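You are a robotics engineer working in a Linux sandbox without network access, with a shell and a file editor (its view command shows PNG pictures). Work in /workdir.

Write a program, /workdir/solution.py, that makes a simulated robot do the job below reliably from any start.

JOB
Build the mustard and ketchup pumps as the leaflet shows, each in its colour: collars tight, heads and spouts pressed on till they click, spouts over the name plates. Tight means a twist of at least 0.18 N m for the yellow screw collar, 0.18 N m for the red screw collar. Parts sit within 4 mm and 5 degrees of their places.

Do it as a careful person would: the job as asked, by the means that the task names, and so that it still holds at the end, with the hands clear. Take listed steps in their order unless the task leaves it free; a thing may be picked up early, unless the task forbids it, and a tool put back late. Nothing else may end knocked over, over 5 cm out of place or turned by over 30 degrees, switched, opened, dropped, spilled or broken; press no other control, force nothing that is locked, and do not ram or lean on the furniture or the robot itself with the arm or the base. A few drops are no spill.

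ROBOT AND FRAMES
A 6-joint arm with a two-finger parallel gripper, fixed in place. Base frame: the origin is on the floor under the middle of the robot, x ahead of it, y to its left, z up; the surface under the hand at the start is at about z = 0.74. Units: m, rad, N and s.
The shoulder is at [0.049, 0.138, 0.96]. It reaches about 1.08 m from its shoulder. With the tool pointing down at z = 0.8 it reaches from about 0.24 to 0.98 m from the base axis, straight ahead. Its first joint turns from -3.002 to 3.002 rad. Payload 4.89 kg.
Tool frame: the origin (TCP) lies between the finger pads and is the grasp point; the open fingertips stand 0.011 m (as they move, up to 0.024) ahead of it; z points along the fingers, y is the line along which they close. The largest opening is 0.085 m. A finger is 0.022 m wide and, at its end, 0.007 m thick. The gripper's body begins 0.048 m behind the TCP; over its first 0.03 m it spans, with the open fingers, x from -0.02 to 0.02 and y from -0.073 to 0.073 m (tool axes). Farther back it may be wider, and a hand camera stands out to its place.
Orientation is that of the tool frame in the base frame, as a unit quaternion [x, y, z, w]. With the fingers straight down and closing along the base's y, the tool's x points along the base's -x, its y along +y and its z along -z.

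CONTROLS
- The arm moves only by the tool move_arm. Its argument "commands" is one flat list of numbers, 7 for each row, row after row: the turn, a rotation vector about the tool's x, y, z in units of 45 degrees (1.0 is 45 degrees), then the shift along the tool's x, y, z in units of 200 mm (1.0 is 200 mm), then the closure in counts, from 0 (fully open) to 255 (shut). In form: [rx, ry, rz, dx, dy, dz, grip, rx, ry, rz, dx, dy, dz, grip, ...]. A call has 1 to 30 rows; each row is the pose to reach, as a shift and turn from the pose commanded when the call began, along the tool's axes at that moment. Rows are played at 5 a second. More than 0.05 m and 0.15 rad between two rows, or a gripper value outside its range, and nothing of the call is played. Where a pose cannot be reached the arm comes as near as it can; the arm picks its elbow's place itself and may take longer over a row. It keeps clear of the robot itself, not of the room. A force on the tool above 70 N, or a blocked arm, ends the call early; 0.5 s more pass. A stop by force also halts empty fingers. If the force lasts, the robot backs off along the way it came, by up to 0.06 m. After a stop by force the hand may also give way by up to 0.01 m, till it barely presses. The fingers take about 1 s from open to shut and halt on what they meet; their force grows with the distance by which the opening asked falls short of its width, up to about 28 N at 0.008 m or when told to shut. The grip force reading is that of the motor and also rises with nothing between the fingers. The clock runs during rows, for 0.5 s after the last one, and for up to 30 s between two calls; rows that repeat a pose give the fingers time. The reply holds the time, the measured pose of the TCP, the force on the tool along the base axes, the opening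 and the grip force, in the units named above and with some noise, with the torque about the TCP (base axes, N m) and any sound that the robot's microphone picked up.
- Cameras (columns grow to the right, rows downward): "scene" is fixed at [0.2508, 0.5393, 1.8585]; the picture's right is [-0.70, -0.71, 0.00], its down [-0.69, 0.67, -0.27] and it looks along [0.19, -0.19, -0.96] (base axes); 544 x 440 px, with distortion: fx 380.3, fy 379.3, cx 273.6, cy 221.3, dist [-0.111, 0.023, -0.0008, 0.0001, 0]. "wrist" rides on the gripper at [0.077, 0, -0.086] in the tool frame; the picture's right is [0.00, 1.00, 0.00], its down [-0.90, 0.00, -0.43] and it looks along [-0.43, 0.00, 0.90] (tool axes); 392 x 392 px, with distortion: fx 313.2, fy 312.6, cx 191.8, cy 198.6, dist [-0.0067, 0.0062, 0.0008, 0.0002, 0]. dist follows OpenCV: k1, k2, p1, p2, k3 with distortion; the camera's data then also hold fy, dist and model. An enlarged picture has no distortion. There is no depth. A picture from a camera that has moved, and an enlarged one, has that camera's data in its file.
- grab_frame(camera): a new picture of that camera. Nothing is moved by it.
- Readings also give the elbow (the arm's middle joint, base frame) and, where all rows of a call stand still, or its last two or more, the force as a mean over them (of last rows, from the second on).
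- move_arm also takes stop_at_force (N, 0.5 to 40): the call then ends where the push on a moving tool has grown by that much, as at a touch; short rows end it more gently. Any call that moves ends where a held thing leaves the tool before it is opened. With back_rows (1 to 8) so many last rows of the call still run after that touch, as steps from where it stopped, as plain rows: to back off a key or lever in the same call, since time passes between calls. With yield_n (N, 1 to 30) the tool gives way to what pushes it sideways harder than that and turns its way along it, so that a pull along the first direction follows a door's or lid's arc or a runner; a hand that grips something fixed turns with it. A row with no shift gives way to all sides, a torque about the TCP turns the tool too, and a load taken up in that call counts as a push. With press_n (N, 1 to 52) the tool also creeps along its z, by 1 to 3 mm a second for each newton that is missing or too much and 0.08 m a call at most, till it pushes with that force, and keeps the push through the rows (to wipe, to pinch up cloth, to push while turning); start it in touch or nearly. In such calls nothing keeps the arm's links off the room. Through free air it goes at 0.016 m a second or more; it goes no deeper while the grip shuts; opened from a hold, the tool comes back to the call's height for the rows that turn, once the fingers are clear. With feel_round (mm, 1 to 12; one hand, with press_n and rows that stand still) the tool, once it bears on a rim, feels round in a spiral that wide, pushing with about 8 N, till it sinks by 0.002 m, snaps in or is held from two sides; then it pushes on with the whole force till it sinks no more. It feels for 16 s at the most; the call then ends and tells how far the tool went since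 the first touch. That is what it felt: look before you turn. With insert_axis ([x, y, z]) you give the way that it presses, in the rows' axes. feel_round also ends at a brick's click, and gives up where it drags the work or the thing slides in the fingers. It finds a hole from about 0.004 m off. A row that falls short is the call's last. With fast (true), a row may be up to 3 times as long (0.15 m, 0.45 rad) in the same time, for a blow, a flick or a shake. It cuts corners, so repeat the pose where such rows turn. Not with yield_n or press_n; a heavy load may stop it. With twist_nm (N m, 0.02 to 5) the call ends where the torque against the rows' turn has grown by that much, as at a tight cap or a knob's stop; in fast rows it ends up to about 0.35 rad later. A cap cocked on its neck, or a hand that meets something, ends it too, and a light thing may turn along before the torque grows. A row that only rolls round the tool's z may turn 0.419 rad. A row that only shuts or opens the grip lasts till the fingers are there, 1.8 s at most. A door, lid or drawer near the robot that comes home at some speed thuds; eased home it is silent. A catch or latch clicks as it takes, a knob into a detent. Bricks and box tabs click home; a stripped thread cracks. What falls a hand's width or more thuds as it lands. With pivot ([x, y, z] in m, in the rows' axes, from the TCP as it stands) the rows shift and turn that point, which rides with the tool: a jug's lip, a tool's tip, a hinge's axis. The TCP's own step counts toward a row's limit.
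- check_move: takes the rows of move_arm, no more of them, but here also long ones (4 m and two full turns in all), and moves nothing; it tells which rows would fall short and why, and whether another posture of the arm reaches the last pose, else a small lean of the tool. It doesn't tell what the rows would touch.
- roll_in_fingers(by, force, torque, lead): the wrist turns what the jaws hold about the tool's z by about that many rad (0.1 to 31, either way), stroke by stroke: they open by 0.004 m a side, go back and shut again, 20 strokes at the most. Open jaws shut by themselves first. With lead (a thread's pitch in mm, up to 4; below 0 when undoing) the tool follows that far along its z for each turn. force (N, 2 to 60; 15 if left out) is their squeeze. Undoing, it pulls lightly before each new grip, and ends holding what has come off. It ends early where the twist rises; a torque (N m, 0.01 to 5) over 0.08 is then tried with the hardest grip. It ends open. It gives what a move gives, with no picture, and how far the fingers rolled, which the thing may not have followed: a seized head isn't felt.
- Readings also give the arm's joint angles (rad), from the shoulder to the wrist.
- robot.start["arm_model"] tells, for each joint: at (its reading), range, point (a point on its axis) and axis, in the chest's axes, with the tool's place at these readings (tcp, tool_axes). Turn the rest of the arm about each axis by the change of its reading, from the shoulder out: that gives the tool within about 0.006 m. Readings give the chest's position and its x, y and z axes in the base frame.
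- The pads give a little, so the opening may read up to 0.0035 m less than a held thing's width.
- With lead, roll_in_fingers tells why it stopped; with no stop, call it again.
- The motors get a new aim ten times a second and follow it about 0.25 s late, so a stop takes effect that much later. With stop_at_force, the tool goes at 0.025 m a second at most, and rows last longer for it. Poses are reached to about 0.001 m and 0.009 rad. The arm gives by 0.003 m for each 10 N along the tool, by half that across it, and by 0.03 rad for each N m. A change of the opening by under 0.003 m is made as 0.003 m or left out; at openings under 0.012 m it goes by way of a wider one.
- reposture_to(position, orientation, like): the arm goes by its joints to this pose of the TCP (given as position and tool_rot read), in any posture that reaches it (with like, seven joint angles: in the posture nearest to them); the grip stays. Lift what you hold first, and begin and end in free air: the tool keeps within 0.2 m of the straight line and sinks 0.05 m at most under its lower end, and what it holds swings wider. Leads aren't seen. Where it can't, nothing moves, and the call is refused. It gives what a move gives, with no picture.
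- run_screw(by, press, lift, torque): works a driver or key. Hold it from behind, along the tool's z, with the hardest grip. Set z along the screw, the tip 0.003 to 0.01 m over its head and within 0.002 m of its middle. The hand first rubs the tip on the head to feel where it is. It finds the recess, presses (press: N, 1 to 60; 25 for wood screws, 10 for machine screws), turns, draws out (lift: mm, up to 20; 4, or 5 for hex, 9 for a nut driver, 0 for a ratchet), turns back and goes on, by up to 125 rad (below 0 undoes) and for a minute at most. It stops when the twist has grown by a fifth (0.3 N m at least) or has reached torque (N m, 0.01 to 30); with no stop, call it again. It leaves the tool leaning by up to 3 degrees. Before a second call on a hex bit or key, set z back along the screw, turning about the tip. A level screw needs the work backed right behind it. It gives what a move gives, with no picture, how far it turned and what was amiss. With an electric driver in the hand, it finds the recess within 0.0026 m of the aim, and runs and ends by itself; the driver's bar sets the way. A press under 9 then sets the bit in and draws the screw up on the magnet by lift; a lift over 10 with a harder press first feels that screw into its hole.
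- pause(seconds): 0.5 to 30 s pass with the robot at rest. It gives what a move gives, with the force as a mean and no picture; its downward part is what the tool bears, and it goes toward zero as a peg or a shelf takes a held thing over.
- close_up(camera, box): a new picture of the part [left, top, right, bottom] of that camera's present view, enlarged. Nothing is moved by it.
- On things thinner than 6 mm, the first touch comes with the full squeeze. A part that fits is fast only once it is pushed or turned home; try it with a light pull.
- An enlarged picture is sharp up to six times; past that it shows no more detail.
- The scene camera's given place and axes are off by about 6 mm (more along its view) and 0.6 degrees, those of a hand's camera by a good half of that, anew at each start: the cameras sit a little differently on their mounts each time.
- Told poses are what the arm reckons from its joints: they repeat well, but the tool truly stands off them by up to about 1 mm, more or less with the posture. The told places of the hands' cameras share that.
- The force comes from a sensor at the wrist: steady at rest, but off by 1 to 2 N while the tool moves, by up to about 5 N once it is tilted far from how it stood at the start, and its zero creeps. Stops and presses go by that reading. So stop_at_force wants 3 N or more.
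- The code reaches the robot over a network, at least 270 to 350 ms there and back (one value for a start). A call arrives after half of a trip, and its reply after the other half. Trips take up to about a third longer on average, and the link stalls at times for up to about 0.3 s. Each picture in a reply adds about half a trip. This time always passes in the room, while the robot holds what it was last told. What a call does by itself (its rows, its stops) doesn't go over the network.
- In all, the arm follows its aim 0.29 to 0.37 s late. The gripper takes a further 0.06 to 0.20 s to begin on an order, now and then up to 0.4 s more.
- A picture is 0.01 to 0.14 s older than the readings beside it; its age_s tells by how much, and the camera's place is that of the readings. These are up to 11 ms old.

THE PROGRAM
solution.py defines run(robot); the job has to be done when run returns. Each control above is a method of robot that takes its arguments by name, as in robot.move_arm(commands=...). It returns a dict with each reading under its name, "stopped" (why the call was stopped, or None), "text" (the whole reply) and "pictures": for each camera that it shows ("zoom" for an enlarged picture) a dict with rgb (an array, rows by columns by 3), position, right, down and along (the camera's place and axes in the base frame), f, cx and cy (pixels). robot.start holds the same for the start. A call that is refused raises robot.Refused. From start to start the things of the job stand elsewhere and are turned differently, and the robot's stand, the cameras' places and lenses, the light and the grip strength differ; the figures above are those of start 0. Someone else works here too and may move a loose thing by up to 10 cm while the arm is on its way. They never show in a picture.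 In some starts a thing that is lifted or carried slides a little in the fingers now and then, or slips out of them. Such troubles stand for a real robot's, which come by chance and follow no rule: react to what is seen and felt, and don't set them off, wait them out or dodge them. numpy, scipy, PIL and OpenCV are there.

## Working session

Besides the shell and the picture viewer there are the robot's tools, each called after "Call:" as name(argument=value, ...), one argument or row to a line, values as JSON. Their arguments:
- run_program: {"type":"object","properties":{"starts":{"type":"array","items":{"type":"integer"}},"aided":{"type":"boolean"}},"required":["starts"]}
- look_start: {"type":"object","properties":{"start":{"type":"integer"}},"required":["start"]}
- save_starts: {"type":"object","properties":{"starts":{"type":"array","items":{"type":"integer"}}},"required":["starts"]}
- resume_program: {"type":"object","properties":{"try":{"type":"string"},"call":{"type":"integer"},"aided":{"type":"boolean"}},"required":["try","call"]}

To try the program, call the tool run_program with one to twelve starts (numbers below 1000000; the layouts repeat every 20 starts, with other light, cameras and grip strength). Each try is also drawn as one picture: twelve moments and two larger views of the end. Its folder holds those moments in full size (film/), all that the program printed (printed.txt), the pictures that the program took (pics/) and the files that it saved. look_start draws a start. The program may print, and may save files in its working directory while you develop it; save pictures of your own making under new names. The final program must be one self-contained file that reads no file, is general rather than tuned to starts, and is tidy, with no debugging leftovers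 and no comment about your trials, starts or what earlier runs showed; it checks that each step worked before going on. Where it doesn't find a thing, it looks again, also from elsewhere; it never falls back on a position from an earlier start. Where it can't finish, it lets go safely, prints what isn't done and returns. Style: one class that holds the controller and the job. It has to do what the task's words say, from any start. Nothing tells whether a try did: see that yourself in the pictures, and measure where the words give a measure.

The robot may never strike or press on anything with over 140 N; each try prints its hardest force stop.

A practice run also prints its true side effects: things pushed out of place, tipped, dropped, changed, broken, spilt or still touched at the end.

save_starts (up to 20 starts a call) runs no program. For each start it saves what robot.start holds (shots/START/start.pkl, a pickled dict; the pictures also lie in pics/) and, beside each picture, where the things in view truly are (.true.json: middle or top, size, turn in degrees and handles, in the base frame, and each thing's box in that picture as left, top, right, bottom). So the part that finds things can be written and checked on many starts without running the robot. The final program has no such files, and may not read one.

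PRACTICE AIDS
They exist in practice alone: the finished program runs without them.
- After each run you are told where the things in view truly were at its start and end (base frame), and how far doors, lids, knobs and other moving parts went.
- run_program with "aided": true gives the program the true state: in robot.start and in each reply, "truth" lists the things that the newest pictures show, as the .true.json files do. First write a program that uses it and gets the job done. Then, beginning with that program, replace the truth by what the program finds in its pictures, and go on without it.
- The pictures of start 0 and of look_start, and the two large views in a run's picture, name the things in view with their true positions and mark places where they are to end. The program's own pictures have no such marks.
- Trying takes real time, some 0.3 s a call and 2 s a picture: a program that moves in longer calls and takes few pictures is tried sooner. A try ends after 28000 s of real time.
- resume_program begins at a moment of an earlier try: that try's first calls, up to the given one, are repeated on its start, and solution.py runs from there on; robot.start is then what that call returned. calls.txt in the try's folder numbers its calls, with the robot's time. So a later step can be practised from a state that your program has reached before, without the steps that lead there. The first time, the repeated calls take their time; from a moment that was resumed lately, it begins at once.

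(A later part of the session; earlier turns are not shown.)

```bash
cd /workdir && wc -l src/*.py && cat src/a_head.py
```

```text
  357 src/a_head.py
  393 src/b_see.py
  159 src/c_move.py
  519 src/d_job.py
   75 src/z_dev.py
 1503 total
"""Builds the mustard and ketchup pumps on their stand, guided by the wrist camera.

Shapes and grips are listed in mm, in each thing's own frame (origin in the middle of its foot,
z up). Everything else is in metres and radians; poses are 4 x 4 matrices in the base frame.
"""
from collections import Counter
from functools import lru_cache, partial
from itertools import islice
from types import SimpleNamespace

import cv2
import numpy as np
from scipy.spatial.transform import Rotation

MM = 0.001
DEG = np.pi / 180
TABLE = 0.74
UP = np.array([0.0, 0.0, 1.0])
WORK_AREA = (0.16, -0.60, 1.16, 0.92)
COLOURS = ('yellow', 'red')
PAINTS = ('yellow', 'red', 'wood', 'pale', 'table', 'chrome')

SHOULDER = np.array([0.06, 0.0, 0.96])
UPPER_ARM, FOREARM, SIDE_STEP, WRIST_LINK, HAND_LENGTH = 0.425, 0.392, 0.134, 0.1, 0.242
WIDEST = 85 * MM
STEEPEST = 66 * DEG
DOWNWARD = np.diag([-1.0, 1.0, -1.0, 1.0])


# ---------------------------------------------------------------------------------- geometry

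def pose(position=(0, 0, 0), turn=(0, 0, 0)):
    """A pose from a position and a rotation vector."""
    matrix = np.eye(4)
    matrix[:3, :3] = Rotation.from_rotvec(turn).as_matrix()
    matrix[:3, 3] = position
    return matrix


def yawed(angle):
    return pose(turn=(0, 0, angle))


def pitched(angle):
    return pose(turn=(0, angle, 0))


def lifted(frame, height):
    return pose((0, 0, height)) @ frame


def backed(tool, distance):
    return tool @ pose((0, 0, -distance))


def inverse(frame):
    return np.linalg.inv(frame)


def turn_of(frame):
    return Rotation.from_matrix(frame[..., :3, :3]).as_rotvec()


def yaw_of(frame):
    return np.arctan2(frame[1, 0], frame[0, 0])


def angle_between(a, b):
    return np.arccos(np.clip(np.sum(unit(a) * unit(b), axis=-1), -1, 1))


def unit(vectors):
    return vectors / np.maximum(np.linalg.norm(vectors, axis=-1, keepdims=True), 1e-9)


def carried(frame, points):
    """Points of a frame (or of a stack of frames) in the coordinates of its parent."""
    return points @ np.swapaxes(frame[..., :3, :3], -1, -2) + frame[..., None, :3, 3]


def ring(z, diameter, y=0):
    """Points and tangents of a level circle."""
    angle = np.linspace(0, 2 * np.pi, int(20 + diameter), endpoint=False)
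    cos, sin, zero = np.cos(angle), np.sin(angle), 0 * angle
    return np.c_[diameter / 2 * cos, y + diameter / 2 * sin, z + zero, -sin, cos, zero]


def line(start, end):
    """Points and tangents of a straight edge, short of its corners."""
    way = np.subtract(end, start)
    length = np.linalg.norm(way)
    along = np.linspace(3 / length, 1 - 3 / length, int(2.3 * np.sqrt(length)))
    return np.c_[start + along[:, None] * way, np.tile(way / length, (len(along), 1))]


def outline(*corners):
    return np.vstack([line(a, b) for a, b in zip(corners, corners[1:] + corners[:1])])


def oblong(z, width, length, x=0, y=0):
    return outline(*[(x + i * width / 2, y + j * length / 2, z)
                     for i, j in ((-1, -1), (1, -1), (1, 1), (-1, 1))])


def box(z0, z1, width, length, x=0, y=0, corner=0, paint=None):
    """An upright prism with rounded corners."""
    return SimpleNamespace(middle=np.array([x, y, (z0 + z1) / 2]) * MM, corner=corner * MM,
                           half=np.array([width, length, z1 - z0]) / 2 * MM, paint=paint)


def drum(z0, z1, diameter, y=0, paint=None):
    return box(z0, z1, diameter, diameter, 0, y, diameter / 2, paint)


def skin(solids, spacing):
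    """Points spread over the surfaces of some solids."""
    points = []
    for solid in solids:
        steps = [np.linspace(-1, 1, int(np.ceil(2 * half / spacing)) + 1) for half in solid.half]
        grid = np.stack(np.meshgrid(*steps), axis=-1).reshape(-1, 3)
        grid = grid[np.abs(grid).max(axis=1) == 1] * solid.half
        straight = solid.half - (solid.corner, solid.corner, 0)
        core = np.clip(grid, -straight, straight)
        bulge = np.minimum(np.linalg.norm(grid - core, axis=1, keepdims=True), solid.corner)
        points.append(solid.middle + core + unit(grid - core) * bulge)
    return np.vstack(points)


def distance_to(solids, frame, points):
    """Signed distance from points to the nearest of some solids."""
    local = (points - frame[:3, 3]) @ frame[:3, :3]
    nearest = np.inf
    for solid in solids:
        x, y, z = np.moveaxis(np.abs(local - solid.middle) - solid.half, -1, 0)
        x, y = x + solid.corner, y + solid.corner
        side = np.hypot(x.clip(0), y.clip(0)) + np.minimum(np.maximum(x, y), 0) - solid.corner
        whole = np.hypot(side.clip(0), z.clip(0)) + np.minimum(np.maximum(side, z), 0)
        nearest = np.minimum(nearest, whole)
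    return nearest


# ---------------------------------------------------------------------------------- the things

def shape(edges, solids, tubes=(), period=2 * np.pi, soft_edges=(), hollows=()):
    """Edges and the flanks of tubes show in pictures; solids hide, collide and bear paint.

    The period is the turn after which the shape looks the same (0 for a round one). Soft edges
    are less exact, and used only when the thing has tipped over. A finger may enter a hollow.
    """
    points = skin(solids, 8 * MM)
    low, high = points.min(axis=0), points.max(axis=0)
    return SimpleNamespace(edges=edges, soft_edges=soft_edges, solids=solids, tubes=tubes,
                           hollows=hollows, period=period, skin=points, middle=(low + high) / 2,
                           radius=np.linalg.norm(high - low) / 2)


SHAPES = {
    'stand': shape(
        [oblong(62, 199.2, 127.7, 0, 25.6),
         oblong(62, 62.4, 101.9, -52, 25.6), oblong(62, 62.4, 101.9, 52, 25.6),
         oblong(10.7, 80.2, 39.1, -52, -64.1), oblong(10.7, 80.2, 39.1, 52, -64.1)],
        [box(0, 62, 199, 127.5, 0, 25.6, paint='pale'), box(0, 9, 200, 52, 0, -63.5),
         box(9, 10.7, 80, 39, -52, -64.1, paint='yellow'),
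         box(9, 10.7, 80, 39, 52, -64.1, paint='red')]),
    'leaflet': shape(
        [outline((-210, -96, 0), (210, -96, 0), (210, 44, 263), (-210, 44, 263))],
        [box(z, z + 22, 420, 184 - 0.69 * z, 0, 2 + 0.165 * z, paint='pale')
         for z in range(0, 264, 22)]),
    'block': shape(
        [oblong(34, 219, 63)], [box(0, 34, 220, 64, paint='wood')], period=np.pi),
    'well': shape(
        [oblong(95, 56, 96), oblong(95, 51, 91)],
        [box(0, 95, 56, 96, corner=4, paint='pale')], period=np.pi, hollows=[box(3, 140, 51, 91)],
        soft_edges=[oblong(0.8, 54.6, 94.6),
                    *(line((x, y, 0), (x, y, 95)) for x in (-27.2, 27.2) for y in (-47.2, 47.2))]),
    'plate': shape(
        [oblong(18, 57.8, 97.9), ring(18, 11.5, -32), ring(30, 32, 20), ring(30, 28, 20),
         ring(28.5, 25, 20), oblong(8, 57.8, 97.9), ring(8, 11.5, -32), ring(8, 25, 20)],
        [box(8, 18, 58, 98, paint='own'), box(0, 8, 4, 88, -22), box(0, 8, 4, 88, 22),
         drum(18, 28, 33, 20)]),
    'barrel': shape(
        [ring(119, 30.5), ring(119, 23), ring(107.5, 32.6), ring(0, 24)],
        [drum(107.5, 116, 32.5, paint='pale'), drum(116, 119, 30.5, paint='pale'),
         drum(0, 107.5, 24)],
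        [((0, 0, 3), (0, 0, 107), 24)], period=0),
    'plunger': shape(
        [ring(152, 5), ring(150, 10), ring(104, 17), ring(90, 17), ring(26, 17), ring(0, 17)],
        [drum(0, 26, 17, paint='own'), drum(26, 150, 10), drum(90, 104, 17, paint='own')],
        [((0, 0, 104), (0, 0, 150), 10), ((0, 0, 26), (0, 0, 87), 10),
         ((0, 0, 0), (0, 0, 26), 17), ((0, 0, 90), (0, 0, 104), 17)], period=0),
    'collar': shape(
        [ring(24, 39.7), ring(24, 11.3), ring(22.2, 44), ring(0, 44), ring(0, 38)],
        [drum(0, 22, 44, paint='own'), drum(22, 24, 39.7, paint='own')],
        [((0, 0, 0), (0, 0, 22), 44)], period=0),
    'head': shape(
        [ring(23.2, 35.3), ring(13, 35.3), ring(0, 22), ring(0, 14.3)],
        [drum(13, 23, 35.3, paint='own'), drum(0, 13, 22, paint='own'),
         drum(23, 26, 25, paint='own')],
        [((0, 0, 13), (0, 0, 23), 35.3)], period=0),
    'spout': shape(
        [ring(1.5, 10), ring(25, 18), ring(49.5, 18)],
        [drum(0, 25, 10, paint='own'), drum(25, 49.5, 18, paint='own'), drum(49.5, 70, 8.5),
         box(68, 74.5, 6, 44, 0, -22, paint='chrome'), box(61, 67, 6, 5, 0, -46.5),
         box(52, 59, 6, 5, 0, -52)],
        [((0, 0, 0), (0, 0, 25), 10), ((0, 0, 25), (0, 0, 49.5), 18),
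         ((0, -7, 71.3), (0, -41, 71.3), 8.6), ((0, -43.5, 69), (0, -54.5, 51.5), 8.6)]),
}

# Turns that bring a part's y onto the line along which the fingers close.
ALL_ROUND = np.array([yawed(angle * DEG) for angle in range(0, 360, 15)])
ALONG, ACROSS = ALL_ROUND[0::12], ALL_ROUND[6::12]
NOSE_FROM_CAMERA, NOSE_BESIDE_CAMERA = ALL_ROUND[17:20], ALL_ROUND[[5, 7]]
ENDWISE = pose(turn=(90 * DEG, 0, 0)) @ ALONG

# Ways to take a part, the best first: the point between the pads, the width there, how far the
# fingertips pass that point, and the lines along which they may close.
GRIPS = {
    'well': [((0, y, z), 56, 11, ACROSS) for z in (85, 48, 10) for y in (0, -14, 14, -38, 38)]
            + [((0, y, z), 2.5, 9, ALONG) for z in (84, 89, 93) for y in (-46.75, 46.75)],
    'plate': [((0, y, 13), 58, depth, ACROSS) for depth in (4.5, 0) for y in (0, -14, 14, -30, 30)]
             + [((0, 20, 25), 33.5, depth, ALL_ROUND) for depth in (4.5, 0)],
    'barrel': [((0, 0, 113.5), 32.5, depth, ALL_ROUND) for depth in (4.5, 1)]
              + [((0, 0, z), 24, depth, ALL_ROUND) for z in (85, 55, 25) for depth in (8, 3)],
    'plunger': [((0, 0, 138), 10, 13, ALL_ROUND)]
               + [((0, 0, z), 10, depth, ALL_ROUND) for z in (130, 58) for depth in (6, 2, -1, -3)],
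    'collar': [((0, 0, 13), 44, depth, ALL_ROUND) for depth in (7, 2)] + [((0, 0, 7), 44, 9, ALL_ROUND)],
    'head': [((0, 0, z), 35.3, depth, ALL_ROUND) for z, depth in ((18, 9), (18, 4), (9, 10), (18, 0))]
            + [((0, 0, z), 22, 4, ALL_ROUND) for z in (6, 1)],
    'spout': [((0, 0, 41), 18, depth, closings)
              for closings in (NOSE_FROM_CAMERA, NOSE_BESIDE_CAMERA) for depth in (8, 6, 4)]
             + [((0, 0, 10), 10, 3, ALL_ROUND), ((0, -27, 71.3), 9, 2, ENDWISE)]
             + [((0, 0, 35), 18, depth, ALL_ROUND) for depth in (6, 2, -1, -3)],
}


def step(parent, mouth, seat, stroke, slack, click=False):
    """A step of the leaflet: the part goes straight down at the mouth of its parent.

    The seat is the height of its foot over the table, the stroke how far above that it begins,
    and the slack how far above that it is sure to be in.
    """
    return SimpleNamespace(parent=parent, mouth=np.array(mouth) * MM, seat=TABLE + seat * MM,
                           stroke=stroke * MM, slack=slack * MM, click=click)


STEPS = {
    'well': step('stand', (52, 25.6, 62), 10, 62, 12),
    'plate': step('well', (0, 0, 95), 97, 18, 2.5),
    'barrel': step('plate', (0, 20, 30), 19, 118, 20),
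    'plunger': step('barrel', (0, 0, 119), 23, 125, 12),
    'collar': step('plunger', (0, 0, 152), 124.5, 60, 5),
    'head': step('plunger', (0, 0, 152), 163, 22, 10, click=True),
    'spout': step('plate', (0, -32, 18), 91, 34, 10, click=True),
}
TIGHT_COLLAR_SEAT = TABLE + 118 * MM
TIGHT_TWIST, THREAD_PITCH = 0.35, 3
MOST_ROUNDS = 10
LEDGES = (0, 34, 62, 115)
SHIFT_INCLINES = {'head': (0, 70, 80, 87), 'plunger': (90,), 'spout': (90,)}
BLOCK_HOLES = {'plunger': [(0, 0, 6)], 'spout': [(-80, 0, 9), (80, 0, 9)]}


def thing_at(kind, colour, frame, merit=0.0):
    return SimpleNamespace(kind=kind, colour=colour, pose=frame, merit=merit,
                           lost=False, searched=False, clicked=False)


def by_merit(guesses):
    return sorted(guesses, key=lambda guess: -guess.merit)


def resting(kind, turn, height=0.0):
    """A thing so turned, with its middle over the origin and its lowest point at a height."""
    points = carried(turn, SHAPES[kind].skin)
    x, y, _ = carried(turn, SHAPES[kind].middle[None])[0]
    return pose((-x, -y, TABLE + height - points[:, 2].min())) @ turn


def ways_to_lie(kind, inclines, height=0):
    """Poses, apart from place and yaw, in which a fallen part may have come to rest."""
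    spins = np.arange(0, SHAPES[kind].period or 1, 90 * DEG)
    return [resting(kind, pitched(incline * DEG) @ yawed(spin), height * MM)
            for incline in inclines for spin in (spins if incline % 180 else spins[:1])]


def distance_from(thing, points):
    """Signed distance from points to a thing's material."""
    form = SHAPES[thing.kind]
    return np.maximum(distance_to(form.solids, thing.pose, points),
                      -distance_to(form.hollows, thing.pose, points))


def finger_reach(opening):
    """How far the fingertips stand ahead of the TCP."""
    return np.interp(opening / MM, (18, 32, 45, 58, 72, 85), (24.1, 23.4, 21.8, 19.5, 16, 10.9)) * MM


def fingers(opening):
    """The solids of both fingers and their links, in the tool frame."""
    tip, half = finger_reach(opening) / MM, opening / MM / 2
    return [solid for side in (-1, 1) for solid in (
        box(tip - 40, tip, 22, 7, y=side * (half + 3.5)),
        box(tip - 44, tip - 6, 22, 14, y=side * (half + 7)),
        box(tip - 62, tip - 40, 30, 36, y=side * (half + 16)))]


@lru_cache
def hand_skin(opening):
    """Points on the fingers, the gripper's body, the wrist and the camera."""
    body = [box(-100, finger_reach(opening) / MM - 62, 42, 126 + 26 * opening / WIDEST),
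            drum(-300, -100, 80), box(-124, -83, 36, 36, x=85), box(-130, -105, 34, 20, x=54),
            box(-125, -85, 24, 40, x=-45)]
    return np.vstack([skin(fingers(opening), 11 * MM), skin(body, 18 * MM)])


def arm_at(tools):
    """For a stack of tool poses: which are in reach, the last joint, and balls along the arm."""
    x_axis, y_axis, z_axis, position = np.moveaxis(tools[:, :3], -1, 0)
    wrist = position - HAND_LENGTH * z_axis - SHOULDER
    span = np.hypot(wrist[:, 0], wrist[:, 1]).clip(SIDE_STEP)
    heading = np.arctan2(wrist[:, 1], wrist[:, 0]) - np.arcsin(SIDE_STEP / span)
    ahead = np.c_[np.cos(heading), np.sin(heading), 0 * heading]
    left = np.cross(UP, ahead)
    link = unit(np.cross(z_axis, left))
    fore_end = wrist - SIDE_STEP * left - WRIST_LINK * link
    out, height = np.sum(fore_end * ahead, axis=1), fore_end[:, 2]
    cos = (out ** 2 + height ** 2 - UPPER_ARM ** 2 - FOREARM ** 2) / (2 * UPPER_ARM * FOREARM)
    bend = np.arccos(cos.clip(-1, 1))
    lean = np.arctan2(out, height) - np.arctan2(FOREARM * np.sin(bend), UPPER_ARM + FOREARM * cos)
    elbow = UPPER_ARM * (np.sin(lean)[:, None] * ahead + np.cos(lean)[:, None] * UP)
    roll = np.arctan2(np.sum(link * y_axis, axis=1), -np.sum(link * x_axis, axis=1))
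    off_the_body = (out > 0.08) & (bend < 2.65) & ((lean > 0) | (elbow[:, 1] > -0.072))
    wrist_free = (np.abs(roll) < 2.85) & (np.abs(np.sum(z_axis * left, axis=1)) < 0.9)
    forearm = unit(fore_end - elbow)
    for x, z, room in ((0, -0.14, 0.136), (0.085, -0.104, 0.08)):
        offset = position + x * x_axis + z * z_axis - SHOULDER - fore_end
        offset -= np.sum(offset * forearm, axis=1, keepdims=True).clip(max=0) * forearm
        wrist_free &= np.linalg.norm(offset, axis=1) > room
    in_reach = off_the_body & wrist_free & (bend > 0.16)
    bones = ((SIDE_STEP * left, elbow + SIDE_STEP * left, 0.075), (elbow, fore_end, 0.062),
             (fore_end - 0.02 * left, fore_end + 0.16 * left, 0.06),
             (wrist - 0.13 * link, wrist + 0.02 * link, 0.058))
    along = np.linspace(0, 1, 12)[:, None]
    balls = np.concatenate([a[:, None] + along * (b - a)[:, None] for a, b, _ in bones], axis=1)
    return SimpleNamespace(in_reach=in_reach, roll=roll, balls=SHOULDER + balls,
                           radii=np.repeat([radius for *_, radius in bones], len(along)))


def paint_of(rgb):
    """Which pixels have which of the paints, one channel for each."""
    hue, saturation, _ = cv2.split(cv2.cvtColor(rgb, cv2.COLOR_RGB2HSV))
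    greenish = (hue > 100) & (hue < 200) & (saturation > 0.1)
    return np.dstack([(hue < 72) & (saturation > np.interp(hue, (28, 30, 35, 38), (1, 0.6, 0.56, 0.3))),
                      ((hue < 22) | (hue > 335)) & (saturation > 0.25),
                      (hue > 22) & (hue < 48) & (saturation > 0.28) & (saturation < 0.66),
                      (saturation < 0.33) & ~greenish, greenish, ~greenish]).astype(np.float32)
```

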